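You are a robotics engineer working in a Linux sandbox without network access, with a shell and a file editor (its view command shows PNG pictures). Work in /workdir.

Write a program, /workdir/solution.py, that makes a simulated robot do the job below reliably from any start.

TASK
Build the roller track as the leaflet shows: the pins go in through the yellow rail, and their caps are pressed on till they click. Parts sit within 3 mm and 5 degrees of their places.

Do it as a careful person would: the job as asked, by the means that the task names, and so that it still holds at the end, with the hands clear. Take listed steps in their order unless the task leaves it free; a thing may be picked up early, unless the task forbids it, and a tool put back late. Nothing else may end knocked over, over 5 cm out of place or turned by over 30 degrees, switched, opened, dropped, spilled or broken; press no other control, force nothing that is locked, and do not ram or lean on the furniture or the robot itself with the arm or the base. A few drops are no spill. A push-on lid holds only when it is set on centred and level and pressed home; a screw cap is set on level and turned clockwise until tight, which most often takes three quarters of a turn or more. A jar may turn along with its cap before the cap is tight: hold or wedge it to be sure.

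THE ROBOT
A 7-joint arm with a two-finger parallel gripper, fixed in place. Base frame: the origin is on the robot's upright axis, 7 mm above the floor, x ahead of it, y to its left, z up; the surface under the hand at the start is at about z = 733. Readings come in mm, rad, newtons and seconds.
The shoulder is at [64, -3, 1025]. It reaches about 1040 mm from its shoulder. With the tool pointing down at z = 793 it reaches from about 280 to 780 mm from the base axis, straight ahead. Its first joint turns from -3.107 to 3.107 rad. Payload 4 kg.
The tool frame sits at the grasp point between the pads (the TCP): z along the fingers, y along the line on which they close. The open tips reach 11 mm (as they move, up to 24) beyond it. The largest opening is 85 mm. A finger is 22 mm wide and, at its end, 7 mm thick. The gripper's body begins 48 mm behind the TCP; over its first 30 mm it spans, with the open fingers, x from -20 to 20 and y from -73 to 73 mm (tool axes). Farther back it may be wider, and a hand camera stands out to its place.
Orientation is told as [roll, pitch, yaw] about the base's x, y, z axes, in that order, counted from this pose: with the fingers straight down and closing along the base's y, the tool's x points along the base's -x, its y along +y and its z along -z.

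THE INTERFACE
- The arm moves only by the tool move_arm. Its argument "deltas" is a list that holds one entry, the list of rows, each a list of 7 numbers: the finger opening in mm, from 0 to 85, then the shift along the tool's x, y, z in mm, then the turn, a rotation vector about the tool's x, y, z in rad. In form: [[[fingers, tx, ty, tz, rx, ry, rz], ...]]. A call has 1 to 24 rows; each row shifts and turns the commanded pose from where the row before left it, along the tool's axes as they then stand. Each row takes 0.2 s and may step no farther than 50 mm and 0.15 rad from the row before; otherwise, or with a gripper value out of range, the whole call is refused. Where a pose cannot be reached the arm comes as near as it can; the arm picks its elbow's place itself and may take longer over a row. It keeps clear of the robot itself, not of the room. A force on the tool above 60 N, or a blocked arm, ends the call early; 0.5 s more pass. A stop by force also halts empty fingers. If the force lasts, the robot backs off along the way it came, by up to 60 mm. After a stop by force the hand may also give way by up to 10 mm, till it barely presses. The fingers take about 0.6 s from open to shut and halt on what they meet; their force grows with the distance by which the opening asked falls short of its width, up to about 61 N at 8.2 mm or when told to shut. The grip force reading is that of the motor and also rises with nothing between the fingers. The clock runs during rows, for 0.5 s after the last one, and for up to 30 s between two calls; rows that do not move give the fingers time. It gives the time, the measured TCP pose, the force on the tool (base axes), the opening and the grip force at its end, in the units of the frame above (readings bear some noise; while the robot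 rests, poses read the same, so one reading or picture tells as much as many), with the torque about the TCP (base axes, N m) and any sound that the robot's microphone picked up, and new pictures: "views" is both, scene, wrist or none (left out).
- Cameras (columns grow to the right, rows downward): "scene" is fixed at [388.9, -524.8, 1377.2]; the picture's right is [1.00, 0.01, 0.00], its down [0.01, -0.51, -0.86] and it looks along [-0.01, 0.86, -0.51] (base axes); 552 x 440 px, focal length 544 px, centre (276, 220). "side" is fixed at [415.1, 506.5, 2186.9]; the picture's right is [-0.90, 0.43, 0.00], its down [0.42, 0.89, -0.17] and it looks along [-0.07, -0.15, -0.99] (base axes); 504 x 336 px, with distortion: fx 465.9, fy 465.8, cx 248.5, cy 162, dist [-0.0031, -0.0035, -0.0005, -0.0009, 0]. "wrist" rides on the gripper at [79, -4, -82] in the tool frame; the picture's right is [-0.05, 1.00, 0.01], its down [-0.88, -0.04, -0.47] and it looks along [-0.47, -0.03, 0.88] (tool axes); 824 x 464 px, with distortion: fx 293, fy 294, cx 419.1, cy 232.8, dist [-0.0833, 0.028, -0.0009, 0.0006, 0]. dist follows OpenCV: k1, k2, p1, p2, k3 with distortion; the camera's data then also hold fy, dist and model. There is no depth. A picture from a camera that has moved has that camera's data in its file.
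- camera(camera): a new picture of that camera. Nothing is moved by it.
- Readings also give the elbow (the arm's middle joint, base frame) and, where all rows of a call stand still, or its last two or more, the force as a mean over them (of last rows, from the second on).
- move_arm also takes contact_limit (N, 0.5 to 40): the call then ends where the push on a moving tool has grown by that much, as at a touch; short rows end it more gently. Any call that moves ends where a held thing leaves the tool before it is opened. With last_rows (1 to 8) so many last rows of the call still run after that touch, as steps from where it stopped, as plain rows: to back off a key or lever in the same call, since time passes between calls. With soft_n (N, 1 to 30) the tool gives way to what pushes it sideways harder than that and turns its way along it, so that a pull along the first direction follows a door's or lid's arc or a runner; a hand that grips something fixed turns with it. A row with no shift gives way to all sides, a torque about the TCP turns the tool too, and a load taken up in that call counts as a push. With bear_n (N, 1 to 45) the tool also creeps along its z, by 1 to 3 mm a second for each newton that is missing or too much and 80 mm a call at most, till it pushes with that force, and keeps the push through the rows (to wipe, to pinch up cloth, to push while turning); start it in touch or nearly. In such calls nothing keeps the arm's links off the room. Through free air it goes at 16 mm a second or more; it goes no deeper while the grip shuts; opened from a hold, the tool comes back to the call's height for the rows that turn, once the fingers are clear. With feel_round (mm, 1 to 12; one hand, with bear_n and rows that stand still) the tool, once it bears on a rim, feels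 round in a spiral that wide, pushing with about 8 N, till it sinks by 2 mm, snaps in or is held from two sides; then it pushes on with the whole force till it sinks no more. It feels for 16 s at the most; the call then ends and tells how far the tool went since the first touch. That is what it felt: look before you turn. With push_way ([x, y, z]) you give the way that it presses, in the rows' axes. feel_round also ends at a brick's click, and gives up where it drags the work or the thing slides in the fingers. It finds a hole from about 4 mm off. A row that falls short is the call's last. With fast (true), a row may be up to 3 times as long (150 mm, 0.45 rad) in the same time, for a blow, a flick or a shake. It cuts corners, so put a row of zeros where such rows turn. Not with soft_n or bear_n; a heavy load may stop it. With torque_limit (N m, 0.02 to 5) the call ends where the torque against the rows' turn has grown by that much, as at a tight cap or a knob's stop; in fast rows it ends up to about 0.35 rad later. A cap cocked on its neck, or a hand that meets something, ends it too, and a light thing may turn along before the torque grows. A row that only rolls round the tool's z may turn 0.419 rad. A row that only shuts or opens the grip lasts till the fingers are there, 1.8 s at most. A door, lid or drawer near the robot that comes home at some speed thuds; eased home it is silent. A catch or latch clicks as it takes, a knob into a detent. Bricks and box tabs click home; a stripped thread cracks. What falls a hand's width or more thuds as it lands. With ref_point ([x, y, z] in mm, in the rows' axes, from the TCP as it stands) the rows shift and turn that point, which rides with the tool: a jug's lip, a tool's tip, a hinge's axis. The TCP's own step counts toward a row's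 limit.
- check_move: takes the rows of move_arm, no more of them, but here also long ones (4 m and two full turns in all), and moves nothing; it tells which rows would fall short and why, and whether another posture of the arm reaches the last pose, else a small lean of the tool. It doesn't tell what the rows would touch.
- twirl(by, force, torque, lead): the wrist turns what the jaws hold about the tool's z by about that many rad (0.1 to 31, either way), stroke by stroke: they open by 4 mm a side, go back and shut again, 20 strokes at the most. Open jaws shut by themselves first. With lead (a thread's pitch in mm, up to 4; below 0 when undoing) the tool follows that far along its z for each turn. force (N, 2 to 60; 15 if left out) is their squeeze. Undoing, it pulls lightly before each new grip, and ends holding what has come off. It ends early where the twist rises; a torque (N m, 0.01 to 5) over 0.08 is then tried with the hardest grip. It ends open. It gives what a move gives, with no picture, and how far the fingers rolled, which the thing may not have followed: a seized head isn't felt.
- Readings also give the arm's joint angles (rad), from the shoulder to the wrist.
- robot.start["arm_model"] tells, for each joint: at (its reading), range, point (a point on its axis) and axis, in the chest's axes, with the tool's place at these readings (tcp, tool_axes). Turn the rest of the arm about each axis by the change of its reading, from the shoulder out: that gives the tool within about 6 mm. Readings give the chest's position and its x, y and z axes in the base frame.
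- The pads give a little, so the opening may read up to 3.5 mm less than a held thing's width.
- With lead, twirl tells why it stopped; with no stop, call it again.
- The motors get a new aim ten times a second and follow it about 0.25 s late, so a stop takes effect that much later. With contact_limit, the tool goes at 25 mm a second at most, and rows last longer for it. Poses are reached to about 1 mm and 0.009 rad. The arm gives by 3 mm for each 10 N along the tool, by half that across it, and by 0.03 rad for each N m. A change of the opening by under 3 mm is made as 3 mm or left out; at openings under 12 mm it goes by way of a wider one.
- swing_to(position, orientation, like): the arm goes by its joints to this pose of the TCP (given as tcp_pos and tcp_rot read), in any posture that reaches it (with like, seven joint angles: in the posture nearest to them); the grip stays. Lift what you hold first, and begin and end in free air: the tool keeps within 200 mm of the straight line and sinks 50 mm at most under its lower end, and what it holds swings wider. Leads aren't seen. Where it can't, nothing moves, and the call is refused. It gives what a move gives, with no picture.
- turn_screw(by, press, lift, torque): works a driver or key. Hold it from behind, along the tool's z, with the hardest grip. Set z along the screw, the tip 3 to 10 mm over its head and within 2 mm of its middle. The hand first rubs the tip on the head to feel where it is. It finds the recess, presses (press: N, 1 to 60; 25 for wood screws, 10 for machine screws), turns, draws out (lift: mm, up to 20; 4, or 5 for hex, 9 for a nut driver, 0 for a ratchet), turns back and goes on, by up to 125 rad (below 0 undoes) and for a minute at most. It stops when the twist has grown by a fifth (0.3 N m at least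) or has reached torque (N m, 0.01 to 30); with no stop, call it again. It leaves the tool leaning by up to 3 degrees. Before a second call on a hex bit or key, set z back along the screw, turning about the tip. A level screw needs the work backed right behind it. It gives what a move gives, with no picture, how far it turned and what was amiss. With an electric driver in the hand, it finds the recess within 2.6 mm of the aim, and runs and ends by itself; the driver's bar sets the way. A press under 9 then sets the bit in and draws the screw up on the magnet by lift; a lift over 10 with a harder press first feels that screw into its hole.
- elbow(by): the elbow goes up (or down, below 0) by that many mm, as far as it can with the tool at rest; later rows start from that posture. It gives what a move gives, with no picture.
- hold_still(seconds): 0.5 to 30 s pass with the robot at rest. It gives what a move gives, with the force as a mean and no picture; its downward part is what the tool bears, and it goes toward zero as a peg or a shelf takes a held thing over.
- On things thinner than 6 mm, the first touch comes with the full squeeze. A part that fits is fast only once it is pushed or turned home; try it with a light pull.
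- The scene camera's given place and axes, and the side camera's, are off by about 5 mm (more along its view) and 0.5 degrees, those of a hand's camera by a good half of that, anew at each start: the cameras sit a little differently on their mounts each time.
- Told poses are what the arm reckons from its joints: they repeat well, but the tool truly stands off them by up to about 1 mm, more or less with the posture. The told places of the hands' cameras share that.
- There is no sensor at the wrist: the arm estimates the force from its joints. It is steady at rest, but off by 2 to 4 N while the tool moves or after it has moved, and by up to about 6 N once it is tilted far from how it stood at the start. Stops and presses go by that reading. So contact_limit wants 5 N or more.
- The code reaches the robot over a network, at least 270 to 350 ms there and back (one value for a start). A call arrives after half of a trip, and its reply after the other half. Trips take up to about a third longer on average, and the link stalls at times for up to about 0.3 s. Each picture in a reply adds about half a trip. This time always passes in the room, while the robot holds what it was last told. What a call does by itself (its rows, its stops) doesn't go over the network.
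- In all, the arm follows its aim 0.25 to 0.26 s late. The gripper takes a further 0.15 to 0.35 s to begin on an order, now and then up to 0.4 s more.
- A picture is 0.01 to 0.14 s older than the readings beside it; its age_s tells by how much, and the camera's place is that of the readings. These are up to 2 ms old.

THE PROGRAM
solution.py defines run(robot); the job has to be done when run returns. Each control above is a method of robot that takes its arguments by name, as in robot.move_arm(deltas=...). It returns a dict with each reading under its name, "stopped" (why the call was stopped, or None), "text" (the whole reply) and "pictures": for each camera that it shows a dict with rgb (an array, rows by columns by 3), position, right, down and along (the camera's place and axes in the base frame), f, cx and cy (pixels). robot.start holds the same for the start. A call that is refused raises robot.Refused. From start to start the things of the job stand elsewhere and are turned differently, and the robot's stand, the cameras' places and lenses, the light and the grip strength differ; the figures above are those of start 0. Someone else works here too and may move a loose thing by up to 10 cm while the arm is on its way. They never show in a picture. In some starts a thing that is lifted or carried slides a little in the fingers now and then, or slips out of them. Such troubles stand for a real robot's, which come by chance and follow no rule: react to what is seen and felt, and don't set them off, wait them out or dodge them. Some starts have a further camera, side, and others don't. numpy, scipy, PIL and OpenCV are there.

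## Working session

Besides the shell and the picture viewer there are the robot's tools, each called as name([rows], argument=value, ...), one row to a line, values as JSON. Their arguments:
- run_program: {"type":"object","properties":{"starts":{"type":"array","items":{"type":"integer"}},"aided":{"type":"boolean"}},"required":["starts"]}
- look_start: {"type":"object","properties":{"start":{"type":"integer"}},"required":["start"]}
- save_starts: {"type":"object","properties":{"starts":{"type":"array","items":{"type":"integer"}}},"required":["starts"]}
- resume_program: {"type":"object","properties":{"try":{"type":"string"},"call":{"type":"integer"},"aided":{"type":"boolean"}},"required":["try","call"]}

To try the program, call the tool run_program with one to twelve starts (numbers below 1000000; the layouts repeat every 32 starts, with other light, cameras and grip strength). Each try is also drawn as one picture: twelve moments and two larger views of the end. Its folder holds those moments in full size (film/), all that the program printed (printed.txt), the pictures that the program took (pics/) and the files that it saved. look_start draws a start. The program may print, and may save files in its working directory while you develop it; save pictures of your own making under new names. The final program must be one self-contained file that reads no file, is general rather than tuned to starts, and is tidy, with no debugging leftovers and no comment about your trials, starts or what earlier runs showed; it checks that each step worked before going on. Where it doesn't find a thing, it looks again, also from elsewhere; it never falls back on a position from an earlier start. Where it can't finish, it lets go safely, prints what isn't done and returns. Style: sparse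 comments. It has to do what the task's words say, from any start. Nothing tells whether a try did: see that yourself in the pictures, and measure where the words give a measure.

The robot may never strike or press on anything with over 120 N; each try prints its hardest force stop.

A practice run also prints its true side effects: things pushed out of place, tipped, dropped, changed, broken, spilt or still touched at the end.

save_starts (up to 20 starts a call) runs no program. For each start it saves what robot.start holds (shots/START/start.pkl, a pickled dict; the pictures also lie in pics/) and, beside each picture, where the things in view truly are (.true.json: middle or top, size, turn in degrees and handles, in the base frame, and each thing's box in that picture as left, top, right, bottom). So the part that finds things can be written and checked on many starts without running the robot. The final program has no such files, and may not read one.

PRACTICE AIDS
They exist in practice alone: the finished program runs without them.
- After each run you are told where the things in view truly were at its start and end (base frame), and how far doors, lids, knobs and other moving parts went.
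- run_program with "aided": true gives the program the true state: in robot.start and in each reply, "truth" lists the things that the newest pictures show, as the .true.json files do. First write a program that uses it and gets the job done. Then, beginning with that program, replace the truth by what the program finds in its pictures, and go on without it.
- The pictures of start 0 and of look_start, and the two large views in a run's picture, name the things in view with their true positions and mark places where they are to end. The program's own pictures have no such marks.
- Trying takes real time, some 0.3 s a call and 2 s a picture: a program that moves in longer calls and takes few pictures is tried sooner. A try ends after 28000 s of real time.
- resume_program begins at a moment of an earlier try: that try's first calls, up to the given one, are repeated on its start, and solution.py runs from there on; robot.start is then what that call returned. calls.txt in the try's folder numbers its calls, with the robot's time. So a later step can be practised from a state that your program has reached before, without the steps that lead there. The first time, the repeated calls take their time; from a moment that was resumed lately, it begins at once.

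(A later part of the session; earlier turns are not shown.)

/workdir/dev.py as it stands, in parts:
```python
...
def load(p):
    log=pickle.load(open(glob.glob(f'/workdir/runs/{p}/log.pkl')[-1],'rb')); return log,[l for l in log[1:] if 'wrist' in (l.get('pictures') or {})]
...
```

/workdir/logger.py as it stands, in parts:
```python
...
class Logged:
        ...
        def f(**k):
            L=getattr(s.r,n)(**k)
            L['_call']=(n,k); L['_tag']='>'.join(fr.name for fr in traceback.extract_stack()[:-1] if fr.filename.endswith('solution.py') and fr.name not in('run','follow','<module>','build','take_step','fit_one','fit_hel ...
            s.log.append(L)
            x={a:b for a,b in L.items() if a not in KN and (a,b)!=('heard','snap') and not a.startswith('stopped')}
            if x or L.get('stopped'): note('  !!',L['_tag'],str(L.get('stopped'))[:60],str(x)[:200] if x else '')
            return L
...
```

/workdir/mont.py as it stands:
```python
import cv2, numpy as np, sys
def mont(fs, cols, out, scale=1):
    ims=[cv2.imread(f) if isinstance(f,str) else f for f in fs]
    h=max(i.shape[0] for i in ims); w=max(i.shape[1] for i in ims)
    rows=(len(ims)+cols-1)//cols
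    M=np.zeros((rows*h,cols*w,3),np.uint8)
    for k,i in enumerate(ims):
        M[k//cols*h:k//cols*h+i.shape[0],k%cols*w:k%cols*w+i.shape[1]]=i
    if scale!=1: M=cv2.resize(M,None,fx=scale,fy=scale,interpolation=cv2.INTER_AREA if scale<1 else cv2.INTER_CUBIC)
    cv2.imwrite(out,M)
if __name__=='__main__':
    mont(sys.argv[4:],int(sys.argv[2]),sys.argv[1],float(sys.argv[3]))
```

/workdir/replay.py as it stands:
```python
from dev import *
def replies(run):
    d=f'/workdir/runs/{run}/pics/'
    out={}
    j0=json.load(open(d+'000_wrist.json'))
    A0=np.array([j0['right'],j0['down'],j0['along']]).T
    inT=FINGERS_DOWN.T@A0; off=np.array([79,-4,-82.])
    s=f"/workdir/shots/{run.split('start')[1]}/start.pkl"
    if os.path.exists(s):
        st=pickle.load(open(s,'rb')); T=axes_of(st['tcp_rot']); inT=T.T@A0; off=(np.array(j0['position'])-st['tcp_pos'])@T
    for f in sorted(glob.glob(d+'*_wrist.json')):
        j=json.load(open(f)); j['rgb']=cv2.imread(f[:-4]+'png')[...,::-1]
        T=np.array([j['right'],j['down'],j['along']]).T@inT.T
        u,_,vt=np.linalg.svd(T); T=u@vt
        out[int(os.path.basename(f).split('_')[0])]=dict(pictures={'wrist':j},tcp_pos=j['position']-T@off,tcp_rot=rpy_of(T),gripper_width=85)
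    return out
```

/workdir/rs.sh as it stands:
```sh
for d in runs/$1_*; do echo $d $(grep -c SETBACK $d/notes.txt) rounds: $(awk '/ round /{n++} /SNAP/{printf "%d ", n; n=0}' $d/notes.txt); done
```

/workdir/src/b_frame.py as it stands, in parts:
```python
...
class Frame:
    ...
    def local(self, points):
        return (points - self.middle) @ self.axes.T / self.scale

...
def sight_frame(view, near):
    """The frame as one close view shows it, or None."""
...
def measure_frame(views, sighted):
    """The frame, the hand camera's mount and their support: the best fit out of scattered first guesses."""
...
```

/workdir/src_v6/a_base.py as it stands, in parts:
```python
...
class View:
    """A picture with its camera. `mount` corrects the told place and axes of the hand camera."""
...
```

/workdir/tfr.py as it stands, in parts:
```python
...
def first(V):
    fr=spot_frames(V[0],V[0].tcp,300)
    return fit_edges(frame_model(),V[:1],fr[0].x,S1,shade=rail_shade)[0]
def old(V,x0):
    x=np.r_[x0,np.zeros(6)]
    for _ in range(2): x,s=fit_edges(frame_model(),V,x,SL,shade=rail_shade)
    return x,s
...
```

run_program(starts=[371,365,352,356,374,375,376,377,378,379])

```text
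start 371: the program ran to its end; ended at 838 s after 396 calls; force stops 0; side effects: none; picture: runs/042_start371/film.png
truly, at the start (base frame, mm): roller middle [711.0, 18.0, 769.0], turned -25.0 degrees; axle pin middle [261.0, 421.0, 762.0], turned 4.0 degrees; roller middle [739.0, 68.0, 769.0], turned -119.0 degrees; axle pin middle [308.0, 433.0, 762.0], turned 4.0 degrees; roller middle [767.0, 118.0, 769.0], turned -119.0 degrees; axle pin middle [355.0, 444.0, 762.0], turned 5.0 degrees; roller middle [795.0, 168.0, 769.0], turned -26.0 degrees; axle pin middle [401.0, 456.0, 762.0], turned 4.0 degrees; axle cap middle [436.0, 343.0, 769.0], turned 19.0 degrees; axle cap middle [482.0, 360.0, 769.0], turned 18.0 degrees; axle cap middle [528.0, 377.0, 769.0], turned 38.0 degrees; axle cap middle [574.0, 393.0, 769.0], turned 18.0 degrees; cap board middle [505.0, 368.0, 750.0], turned -70.0 degrees
truly, at the end (base frame, mm): roller middle [611.0, 210.0, 777.0], turned 41.0 degrees; axle pin middle [613.0, 207.0, 778.0], turned 41.0 degrees; roller middle [571.0, 175.0, 777.0], turned 41.0 degrees; axle pin middle [573.0, 173.0, 778.0], turned 41.0 degrees; roller middle [533.0, 141.0, 777.0], turned 41.0 degrees; axle pin middle [535.0, 139.0, 778.0], turned 41.0 degrees; roller middle [494.0, 107.0, 777.0], turned 41.0 degrees; axle pin middle [496.0, 105.0, 778.0], turned 41.0 degrees; axle cap middle [578.0, 247.0, 778.0], turned -141.0 degrees; axle cap middle [539.0, 213.0, 778.0], turned -140.0 degrees; axle cap middle [500.0, 179.0, 778.0], turned 41.0 degrees; axle cap middle [461.0, 145.0, 778.0], turned 44.0 degrees; cap board middle [505.0, 368.0, 750.0], turned -70.0 degrees; roller board middle [752.0, 91.0,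 749.0], turned -30.0 degrees; leaflet middle [847.0, 314.0, 860.0], turned -45.0 degrees; pin board middle [329.0, 446.0, 747.0], turned -77.0 degrees
The track is built: four rollers, four pins, and four caps that clicked.
calls 397 pics 95 time 837.7 cpu 61

start 365: the program ran to its end; ended at 838 s after 406 calls; force stops 0; side effects: none; picture: runs/042_start365/film.png
truly, at the start (base frame, mm): roller middle [216.0, 523.0, 771.0], turned 132.0 degrees; axle pin middle [722.0, 128.0, 763.0], turned -27.0 degrees; roller middle [262.0, 564.0, 771.0], turned -143.0 degrees; axle pin middle [747.0, 173.0, 763.0], turned -27.0 degrees; roller middle [307.0, 605.0, 771.0], turned -133.0 degrees; axle pin middle [772.0, 218.0, 763.0], turned -31.0 degrees; roller middle [353.0, 646.0, 771.0], turned -48.0 degrees; axle pin middle [797.0, 264.0, 763.0], turned -31.0 degrees; axle cap middle [379.0, 420.0, 770.0], turned -80.0 degrees; axle cap middle [392.0, 466.0, 770.0], turned -100.0 degrees; axle cap middle [405.0, 513.0, 770.0], turned -106.0 degrees; axle cap middle [419.0, 559.0, 770.0], turned -104.0 degrees; roller board middle [284.0, 584.0, 749.0], turned -48.0 degrees; cap board middle [398.0, 490.0, 749.0], turned -16.0 degrees
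truly, at the end (base frame, mm): roller middle [561.0, 459.0, 779.0], turned 44.0 degrees; axle pin middle [563.0, 457.0, 780.0], turned 44.0 degrees; roller middle [521.0, 420.0, 779.0], turned 44.0 degrees; axle pin middle [523.0, 418.0, 780.0], turned 44.0 degrees; roller middle [441.0, 343.0, 779.0], turned 44.0 degrees; axle pin middle [483.0, 380.0, 780.0], turned 44.0 degrees; roller middle [481.0, 382.0, 779.0], turned 44.0 degrees; axle pin middle [443.0, 341.0, 780.0], turned 44.0 degrees; axle cap middle [524.0, 497.0, 780.0], turned 44.0 degrees; axle cap middle [484.0, 459.0, 780.0], turned 44.0 degrees; axle cap middle [444.0, 420.0, 780.0], turned 44.0 degrees; axle cap middle [404.0, 381.0, 780.0], turned -136.0 degrees; cap board middle [398.0, 490.0, 749.0], turned -16.0 degrees; roller board middle [284.0, 584.0, 749.0], turned -48.0 degrees; leaflet middle [684.0, 606.0, 873.0], turned -58.0 degrees; pin board middle [752.0, 199.0, 747.0], turned -29.0 degrees
The track is built: four rollers, four pins, and four caps that clicked.
calls 407 pics 98 time 837.7 cpu 47

start 352: the program ran to its end; ended at 787 s after 387 calls; force stops 0; side effects: none; picture: runs/042_start352/film.png
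truly, at the start (base frame, mm): roller middle [90.0, 543.0, 767.0], turned 27.0 degrees; axle pin middle [600.0, 119.0, 760.0], turned -74.0 degrees; roller middle [142.0, 570.0, 767.0], turned 29.0 degrees; axle pin middle [635.0, 152.0, 760.0], turned -80.0 degrees; roller middle [193.0, 597.0, 767.0], turned -152.0 degrees; axle pin middle [671.0, 185.0, 760.0], turned -58.0 degrees; roller middle [244.0, 624.0, 767.0], turned 27.0 degrees; axle pin middle [706.0, 218.0, 760.0], turned -67.0 degrees; axle cap middle [202.0, 342.0, 766.0], turned -172.0 degrees; axle cap middle [216.0, 388.0, 766.0], turned -64.0 degrees; axle cap middle [229.0, 434.0, 766.0], turned -109.0 degrees; axle cap middle [242.0, 480.0, 766.0], turned -108.0 degrees; pin board middle [648.0, 174.0, 745.0], turned -47.0 degrees; cap board middle [222.0, 411.0, 747.0], turned -16.0 degrees; leaflet middle [547.0, 533.0, 856.0], turned -44.0 degrees
truly, at the end (base frame, mm): roller middle [427.0, 371.0, 775.0], turned 46.0 degrees; axle pin middle [429.0, 369.0, 776.0], turned 46.0 degrees; roller middle [391.0, 333.0, 775.0], turned 46.0 degrees; axle pin middle [394.0, 331.0, 776.0], turned 46.0 degrees; roller middle [355.0, 295.0, 775.0], turned 46.0 degrees; axle pin middle [357.0, 293.0, 776.0], turned 46.0 degrees; roller middle [319.0, 258.0, 775.0], turned 46.0 degrees; axle pin middle [321.0, 256.0, 776.0], turned 46.0 degrees; axle cap middle [391.0, 406.0, 776.0], turned -134.0 degrees; axle cap middle [355.0, 368.0, 776.0], turned 46.0 degrees; axle cap middle [319.0, 330.0, 776.0], turned -134.0 degrees; axle cap middle [283.0, 293.0, 776.0], turned 46.0 degrees; cap board middle [222.0, 411.0, 747.0], turned -16.0 degrees; leaflet middle [547.0, 533.0, 856.0], turned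 -44.0 degrees; roller board middle [167.0, 584.0, 746.0], turned -62.0 degrees; pin board middle [648.0, 174.0, 745.0], turned -47.0 degrees
The track is built: four rollers, four pins, and four caps that clicked.
calls 388 pics 95 time 786.4 cpu 46

start 356: the program ran to its end; ended at 792 s after 399 calls; force stops 0; side effects: none; picture: runs/042_start356/film.png
truly, at the start (base frame, mm): roller middle [210.0, 417.0, 781.0], turned 50.0 degrees; axle pin middle [627.0, 161.0, 774.0], turned -62.0 degrees; roller middle [250.0, 460.0, 781.0], turned 50.0 degrees; axle pin middle [671.0, 184.0, 774.0], turned -62.0 degrees; roller middle [291.0, 503.0, 781.0], turned 50.0 degrees; axle pin middle [715.0, 207.0, 774.0], turned -62.0 degrees; roller middle [332.0, 545.0, 781.0], turned 50.0 degrees; axle pin middle [759.0, 230.0, 774.0], turned -62.0 degrees; axle cap middle [350.0, 336.0, 781.0], turned -113.0 degrees; axle cap middle [369.0, 378.0, 781.0], turned -113.0 degrees; axle cap middle [387.0, 419.0, 781.0], turned -113.0 degrees; axle cap middle [406.0, 461.0, 781.0], turned -113.0 degrees; roller board middle [271.0, 481.0, 761.0], turned -44.0 degrees; cap board middle [378.0, 398.0, 761.0], turned -24.0 degrees
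truly, at the end (base frame, mm): roller middle [550.0, 352.0, 790.0], turned 47.0 degrees; axle pin middle [552.0, 350.0, 790.0], turned 47.0 degrees; roller middle [514.0, 313.0, 790.0], turned 47.0 degrees; axle pin middle [516.0, 311.0, 790.0], turned 47.0 degrees; roller middle [477.0, 274.0, 790.0], turned 47.0 degrees; axle pin middle [480.0, 272.0, 790.0], turned 47.0 degrees; roller middle [441.0, 236.0, 790.0], turned 47.0 degrees; axle pin middle [443.0, 234.0, 790.0], turned 47.0 degrees; axle cap middle [513.0, 387.0, 790.0], turned 49.0 degrees; axle cap middle [476.0, 348.0, 790.0], turned 47.0 degrees; axle cap middle [440.0, 309.0, 790.0], turned 47.0 degrees; axle cap middle [403.0, 271.0, 790.0], turned 47.0 degrees; cap board middle [378.0, 399.0, 761.0], turned -24.0 degrees; pin board middle [689.0, 202.0, 759.0], turned -62.0 degrees; roller board middle [271.0, 481.0, 761.0], turned -44.0 degrees; leaflet middle [704.0, 564.0, 873.0], turned -42.0 degrees
The track is built: four rollers, four pins, and four caps that clicked.
calls 400 pics 95 time 791.3 cpu 35

start 374: the program ran to its end; ended at 842 s after 406 calls; force stops 0; side effects: none; picture: runs/042_start374/film.png
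truly, at the start (base frame, mm): roller middle [221.0, 642.0, 767.0], turned 54.0 degrees; axle pin middle [623.0, 151.0, 760.0], turned -35.0 degrees; roller middle [258.0, 691.0, 767.0], turned 54.0 degrees; axle pin middle [653.0, 193.0, 760.0], turned -35.0 degrees; roller middle [295.0, 740.0, 767.0], turned -125.0 degrees; axle pin middle [682.0, 236.0, 760.0], turned -35.0 degrees; roller middle [332.0, 789.0, 767.0], turned 54.0 degrees; axle pin middle [711.0, 278.0, 760.0], turned -35.0 degrees; axle cap middle [291.0, 427.0, 765.0], turned 148.0 degrees; axle cap middle [310.0, 470.0, 765.0], turned 145.0 degrees; axle cap middle [328.0, 513.0, 765.0], turned 168.0 degrees; axle cap middle [347.0, 556.0, 765.0], turned 137.0 degrees; cap board middle [319.0, 492.0, 745.0], turned -24.0 degrees; roller board middle [277.0, 715.0, 746.0], turned -37.0 degrees
truly, at the end (base frame, mm): roller middle [509.0, 459.0, 776.0], turned 46.0 degrees; axle pin middle [511.0, 457.0, 777.0], turned 46.0 degrees; roller middle [471.0, 419.0, 776.0], turned 46.0 degrees; axle pin middle [473.0, 417.0, 777.0], turned 46.0 degrees; roller middle [432.0, 379.0, 776.0], turned 46.0 degrees; axle pin middle [435.0, 377.0, 777.0], turned 46.0 degrees; roller middle [394.0, 339.0, 776.0], turned 46.0 degrees; axle pin middle [396.0, 336.0, 777.0], turned 46.0 degrees; axle cap middle [470.0, 496.0, 777.0], turned 46.0 degrees; axle cap middle [432.0, 456.0, 777.0], turned 46.0 degrees; axle cap middle [394.0, 415.0, 777.0], turned 46.0 degrees; axle cap middle [356.0, 376.0, 777.0], turned 46.0 degrees; cap board middle [319.0, 491.0, 745.0], turned -24.0 degrees; leaflet middle [601.0, 634.0, 861.0], turned -49.0 degrees; pin board middle [661.0, 219.0, 744.0], turned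 -35.0 degrees; roller board middle [277.0, 715.0, 746.0], turned -37.0 degrees
The track is built: four rollers, four pins, and four caps that clicked.
calls 406 pics 95 time 841.3 cpu 29

start 375: the program ran to its end; ended at 855 s after 406 calls; force stops 0; side effects: none; picture: runs/042_start375/film.png
truly, at the start (base frame, mm): roller middle [683.0, 328.0, 775.0], turned 52.0 degrees; axle pin middle [322.0, 742.0, 768.0], turned 119.0 degrees; roller middle [642.0, 282.0, 775.0], turned 48.0 degrees; axle pin middle [277.0, 717.0, 768.0], turned 119.0 degrees; roller middle [602.0, 237.0, 775.0], turned 48.0 degrees; axle pin middle [232.0, 692.0, 768.0], turned 119.0 degrees; roller middle [561.0, 191.0, 775.0], turned 51.0 degrees; axle pin middle [188.0, 667.0, 768.0], turned 119.0 degrees; axle cap middle [348.0, 529.0, 774.0], turned -59.0 degrees; axle cap middle [367.0, 572.0, 774.0], turned -114.0 degrees; axle cap middle [387.0, 615.0, 774.0], turned -114.0 degrees; axle cap middle [406.0, 658.0, 774.0], turned 1.0 degrees; cap board middle [377.0, 594.0, 754.0], turned -24.0 degrees; pin board middle [259.0, 698.0, 752.0], turned 119.0 degrees
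truly, at the end (base frame, mm): roller middle [435.0, 371.0, 784.0], turned 48.0 degrees; axle pin middle [437.0, 369.0, 784.0], turned 48.0 degrees; roller middle [472.0, 412.0, 784.0], turned 48.0 degrees; axle pin middle [474.0, 410.0, 784.0], turned 48.0 degrees; roller middle [509.0, 452.0, 784.0], turned 48.0 degrees; axle pin middle [511.0, 451.0, 784.0], turned 48.0 degrees; roller middle [546.0, 493.0, 784.0], turned 47.0 degrees; axle pin middle [548.0, 491.0, 784.0], turned 47.0 degrees; axle cap middle [507.0, 529.0, 784.0], turned -133.0 degrees; axle cap middle [470.0, 488.0, 784.0], turned 48.0 degrees; axle cap middle [433.0, 448.0, 784.0], turned 48.0 degrees; axle cap middle [395.0, 407.0, 784.0], turned -133.0 degrees; cap board middle [377.0, 594.0, 754.0], turned -24.0 degrees; roller board middle [622.0, 259.0, 754.0], turned 138.0 degrees; leaflet middle [763.0, 531.0, 879.0], turned -51.0 degrees; pin board middle [258.0, 697.0, 752.0], turned 120.0 degrees
The track is built: four rollers, four pins, and four caps that clicked.
calls 407 pics 95 time 854.4 cpu 27

start 376: the program ran to its end; ended at 869 s after 445 calls; force stops 0; side effects: none; picture: runs/042_start376/film.png
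truly, at the start (base frame, mm): roller middle [658.0, 164.0, 767.0], turned 32.0 degrees; axle pin middle [239.0, 568.0, 760.0], turned 149.0 degrees; roller middle [609.0, 133.0, 767.0], turned 32.0 degrees; axle pin middle [194.0, 512.0, 753.0], turned -34.0 degrees; roller middle [559.0, 102.0, 767.0], turned 32.0 degrees; axle pin middle [172.0, 474.0, 753.0], turned -38.0 degrees; roller middle [510.0, 71.0, 767.0], turned -153.0 degrees; axle pin middle [157.0, 447.0, 760.0], turned 149.0 degrees; axle cap middle [301.0, 348.0, 767.0], turned 162.0 degrees; axle cap middle [317.0, 396.0, 767.0], turned -57.0 degrees; axle cap middle [333.0, 444.0, 767.0], turned -71.0 degrees; axle cap middle [349.0, 493.0, 767.0], turned -43.0 degrees; cap board middle [325.0, 420.0, 747.0], turned -18.0 degrees; roller board middle [584.0, 118.0, 746.0], turned 122.0 degrees
truly, at the end (base frame, mm): roller middle [413.0, 239.0, 775.0], turned -138.0 degrees; axle pin middle [532.0, 343.0, 776.0], turned 42.0 degrees; roller middle [452.0, 274.0, 775.0], turned 42.0 degrees; axle pin middle [415.0, 237.0, 776.0], turned -138.0 degrees; roller middle [491.0, 310.0, 775.0], turned 42.0 degrees; axle pin middle [454.0, 272.0, 776.0], turned 42.0 degrees; roller middle [530.0, 345.0, 775.0], turned 42.0 degrees; axle pin middle [493.0, 308.0, 776.0], turned 42.0 degrees; axle cap middle [496.0, 383.0, 776.0], turned -138.0 degrees; axle cap middle [457.0, 347.0, 776.0], turned -138.0 degrees; axle cap middle [418.0, 312.0, 776.0], turned -138.0 degrees; axle cap middle [379.0, 277.0, 776.0], turned -138.0 degrees; cap board middle [324.0, 419.0, 747.0], turned -18.0 degrees; roller board middle [582.0, 117.0, 746.0], turned 122.0 degrees; leaflet middle [710.0, 444.0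, 865.0], turned -58.0 degrees; pin board middle [203.0, 503.0, 744.0], turned 147.0 degrees
The track is built: four rollers, four pins, and four caps that clicked.
calls 446 pics 105 time 868.6 cpu 31

start 377: the program ran to its end; ended at 800 s after 408 calls; force stops 0; side effects: none; picture: runs/042_start377/film.png
truly, at the start (base frame, mm): roller middle [601.0, 130.0, 774.0], turned 135.0 degrees; axle pin middle [241.0, 507.0, 760.0], turned 133.0 degrees; roller middle [645.0, 172.0, 774.0], turned -139.0 degrees; axle pin middle [298.0, 548.0, 767.0], turned -30.0 degrees; roller middle [689.0, 214.0, 774.0], turned 44.0 degrees; axle pin middle [334.0, 585.0, 767.0], turned -63.0 degrees; roller middle [733.0, 257.0, 774.0], turned 135.0 degrees; axle pin middle [370.0, 621.0, 767.0], turned -52.0 degrees; axle cap middle [373.0, 417.0, 773.0], turned 135.0 degrees; axle cap middle [409.0, 453.0, 773.0], turned 149.0 degrees; axle cap middle [446.0, 490.0, 773.0], turned 135.0 degrees; axle cap middle [482.0, 527.0, 773.0], turned 135.0 degrees; pin board middle [310.0, 572.0, 751.0], turned -45.0 degrees; cap board middle [428.0, 472.0, 753.0], turned -45.0 degrees
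truly, at the end (base frame, mm): roller middle [552.0, 377.0, 783.0], turned 46.0 degrees; axle pin middle [554.0, 375.0, 784.0], turned 46.0 degrees; roller middle [514.0, 337.0, 783.0], turned 47.0 degrees; axle pin middle [516.0, 335.0, 784.0], turned 47.0 degrees; roller middle [476.0, 297.0, 783.0], turned 47.0 degrees; axle pin middle [478.0, 295.0, 784.0], turned 47.0 degrees; roller middle [438.0, 257.0, 783.0], turned 47.0 degrees; axle pin middle [440.0, 255.0, 784.0], turned 47.0 degrees; axle cap middle [514.0, 414.0, 784.0], turned -134.0 degrees; axle cap middle [475.0, 374.0, 784.0], turned 47.0 degrees; axle cap middle [438.0, 334.0, 784.0], turned 47.0 degrees; axle cap middle [400.0, 293.0, 784.0], turned 47.0 degrees; cap board middle [427.0, 471.0, 753.0], turned -45.0 degrees; roller board middle [666.0, 193.0, 753.0], turned -46.0 degrees; pin board middle [310.0, 572.0, 751.0], turned -45.0 degrees; leaflet middle [780.0, 463.0, 863.0], turned -43.0 degrees
The track is built: four rollers, four pins, and four caps that clicked.
calls 409 pics 100 time 799.6 cpu 29

start 378: the program ran to its end; ended at 786 s after 395 calls; force stops 0; side effects: none; picture: runs/042_start378/film.png
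truly, at the start (base frame, mm): roller middle [379.0, 448.0, 776.0], turned 28.0 degrees; axle pin middle [639.0, -46.0, 769.0], turned -99.0 degrees; roller middle [428.0, 482.0, 776.0], turned -139.0 degrees; axle pin middle [691.0, -55.0, 769.0], turned 32.0 degrees; roller middle [478.0, 517.0, 776.0], turned 35.0 degrees; axle pin middle [739.0, -33.0, 769.0], turned -93.0 degrees; roller middle [527.0, 551.0, 776.0], turned -139.0 degrees; axle pin middle [789.0, -26.0, 769.0], turned -66.0 degrees; axle cap middle [348.0, 211.0, 775.0], turned 146.0 degrees; axle cap middle [376.0, 251.0, 775.0], turned 146.0 degrees; axle cap middle [403.0, 291.0, 775.0], turned 146.0 degrees; axle cap middle [431.0, 331.0, 775.0], turned 146.0 degrees; cap board middle [390.0, 271.0, 755.0], turned -34.0 degrees; roller board middle [453.0, 500.0, 755.0], turned -55.0 degrees
truly, at the end (base frame, mm): roller middle [616.0, 274.0, 785.0], turned 43.0 degrees; axle pin middle [618.0, 272.0, 785.0], turned 43.0 degrees; roller middle [576.0, 237.0, 785.0], turned 43.0 degrees; axle pin middle [578.0, 235.0, 785.0], turned 43.0 degrees; roller middle [537.0, 199.0, 785.0], turned 43.0 degrees; axle pin middle [539.0, 197.0, 785.0], turned 43.0 degrees; roller middle [497.0, 162.0, 785.0], turned 43.0 degrees; axle pin middle [499.0, 160.0, 785.0], turned 43.0 degrees; axle cap middle [580.0, 312.0, 785.0], turned 43.0 degrees; axle cap middle [540.0, 275.0, 785.0], turned 44.0 degrees; axle cap middle [501.0, 237.0, 785.0], turned 43.0 degrees; axle cap middle [461.0, 200.0, 785.0], turned 43.0 degrees; cap board middle [389.0, 270.0, 755.0], turned -34.0 degrees; leaflet middle [795.0, 341.0, 866.0], turned -43.0 degrees; roller board middle [453.0, 499.0, 755.0], turned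 -55.0 degrees; pin board middle [712.0, -28.0, 753.0], turned -83.0 degrees
The track is built: four rollers, four pins, and four caps that clicked.
calls 396 pics 95 time 785.7 cpu 29

start 379: the program ran to its end; ended at 784 s after 395 calls; force stops 0; side effects: none; picture: runs/042_start379/film.png
truly, at the start (base frame, mm): roller middle [242.0, 533.0, 775.0], turned 59.0 degrees; axle pin middle [624.0, 142.0, 769.0], turned -45.0 degrees; roller middle [272.0, 583.0, 775.0], turned 59.0 degrees; axle pin middle [652.0, 182.0, 769.0], turned -26.0 degrees; roller middle [301.0, 633.0, 775.0], turned -121.0 degrees; axle pin middle [680.0, 222.0, 769.0], turned -45.0 degrees; roller middle [330.0, 683.0, 775.0], turned 59.0 degrees; axle pin middle [708.0, 261.0, 769.0], turned -26.0 degrees; axle cap middle [360.0, 462.0, 774.0], turned -66.0 degrees; axle cap middle [383.0, 500.0, 774.0], turned -120.0 degrees; axle cap middle [405.0, 539.0, 774.0], turned -120.0 degrees; axle cap middle [428.0, 577.0, 774.0], turned -120.0 degrees; pin board middle [660.0, 206.0, 753.0], turned -35.0 degrees
truly, at the end (base frame, mm): roller middle [572.0, 419.0, 784.0], turned 46.0 degrees; axle pin middle [574.0, 417.0, 784.0], turned 46.0 degrees; roller middle [535.0, 382.0, 784.0], turned 46.0 degrees; axle pin middle [537.0, 380.0, 784.0], turned 46.0 degrees; roller middle [498.0, 344.0, 784.0], turned 46.0 degrees; axle pin middle [500.0, 342.0, 784.0], turned 46.0 degrees; roller middle [462.0, 307.0, 784.0], turned 46.0 degrees; axle pin middle [464.0, 305.0, 784.0], turned 46.0 degrees; axle cap middle [536.0, 455.0, 784.0], turned -134.0 degrees; axle cap middle [499.0, 417.0, 784.0], turned -135.0 degrees; axle cap middle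 [462.0, 380.0, 784.0], turned -134.0 degrees; axle cap middle [426.0, 342.0, 784.0], turned 46.0 degrees; cap board middle [394.0, 519.0, 755.0], turned -31.0 degrees; pin board middle [659.0, 206.0, 753.0], turned -36.0 degrees; leaflet middle [730.0, 509.0, 867.0], turned -29.0 degrees; roller board middle [286.0, 608.0, 755.0], turned -31.0 degrees
The track is built: four rollers, four pins, and four caps that clicked.
calls 396 pics 95 time 783.3 cpu 26
```

```bash
cd /workdir && bash rs.sh 042; cat > tfr3.py <<'EOF'
from tfr import *
for s in 365,352,356,366:
    V=[View(r) for r in pickle.load(open(f'frs/{s}.pkl','rb'))]
    x,so=old(V,first(V)); f,m,sn=measure_frame(V,sight_frame(V[0],V[0].tcp)); print(s,x[:3]-f.middle,so,sn)
    if s==365:
        R=replies('040_start365'); print([(k,tuple(f.local(np.array(r['tcp_pos'])).round().astype(int).tolist())) for k,r in R.items() if f.local(np.array(r['tcp_pos']))[2]<50])
EOF
python3 tfr3.py
```

```text
runs/042_start352 0 rounds: 3 2 3 2
runs/042_start356 0 rounds: 3 4 3 2
runs/042_start365 0 rounds: 3 3 4 4
runs/042_start371 0 rounds: 6 2 2 3
runs/042_start374 0 rounds: 4 3 3 3
runs/042_start375 0 rounds: 3 3 3 4
runs/042_start376 0 rounds: 3 2 2 2
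runs/042_start377 0 rounds: 3 4 3 3
runs/042_start378 0 rounds: 3 3 3 3
runs/042_start379 0 rounds: 2 3 2 2
365 [-0.   -0.   -0.01] 0.89392906 0.8965951
[(78, (81, 6, 49)), (107, (25, 7, 50)), (135, (-26, -6, 50)), (161, (-81, -6, 50)), (176, (-25, -427, 50)), (187, (64, -191, 39)), (212, (14, -415, 49)), (221, (9, -191, 40)), (246, (65, -389, 49)), (257, (-48, -189, 39)), (289, (-48, -190, 39)), (318, (-48, -190, 40)), (321, (-13, -414, 38)), (336, (-25, -429, 50)), (344, (-48, -191, 38)), (369, (103, -378, 48)), (380, (-58, -189, 40)), (431, (87, 74, 47)), (462, (25, 87, 48)), (496, (-25, 73, 48)), (527, (-87, 86, 48))]
352 [-0.01 -0.01 -0.02] 0.9107091 0.9115874
356 [-0. -0.  0.] 0.93725604 0.93800217
366 [ 0.    0.   -0.02] 0.9015706 0.90456176
```

```bash
cd /workdir && python3 - <<'EOF'
import cv2
from mont import mont
ims=[]
for k in 187,221,246,257,289,318,336,344,380:
    im=cv2.imread(f'runs/040_start365/pics/{k:03d}_wrist.png')[200:464,250:600].copy(); cv2.putText(im,str(k),(5,20),0,.6,(0,255,0),1); ims.append(im)
mont(ims,3,'v/a.png',1.3)
EOF
```

```text
(no output)
```

View /workdir/v/a.png

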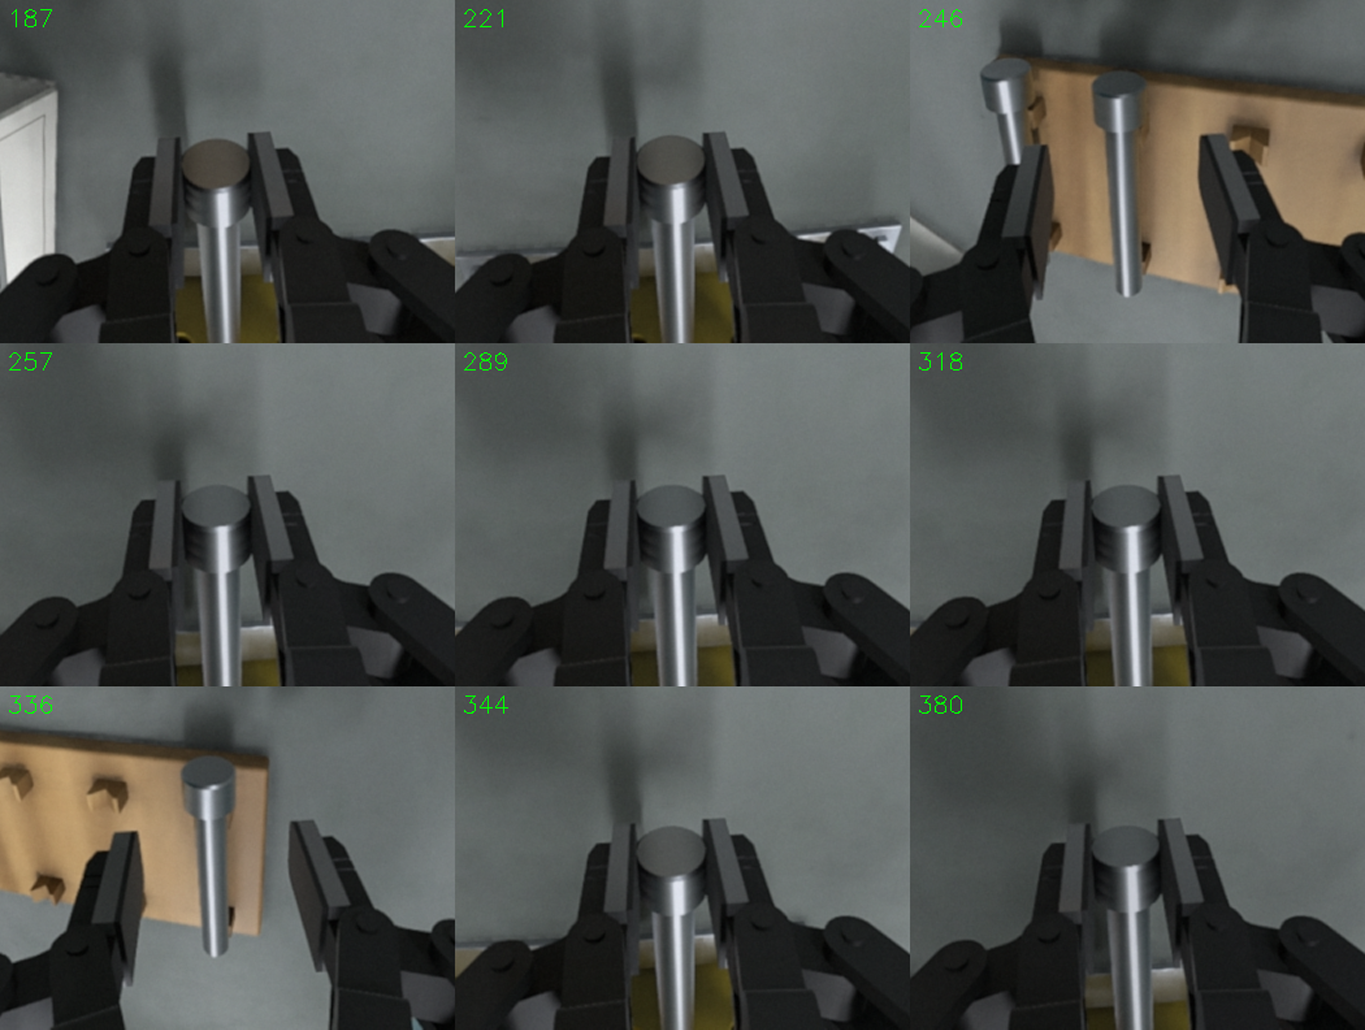

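```bash
cd /workdir && for d in runs/03[5678]_* runs/042_*; do n=$(grep " pin in " $d/notes.txt | grep -vc "(0 0)\|()"); [ $n -gt 0 ] && echo $d $n $(grep " pin in " $d/notes.txt | grep -v "(0 0)\|()" | awk '{print $4,$5,$6}' | head -5); done
```

```text
(no output)
```

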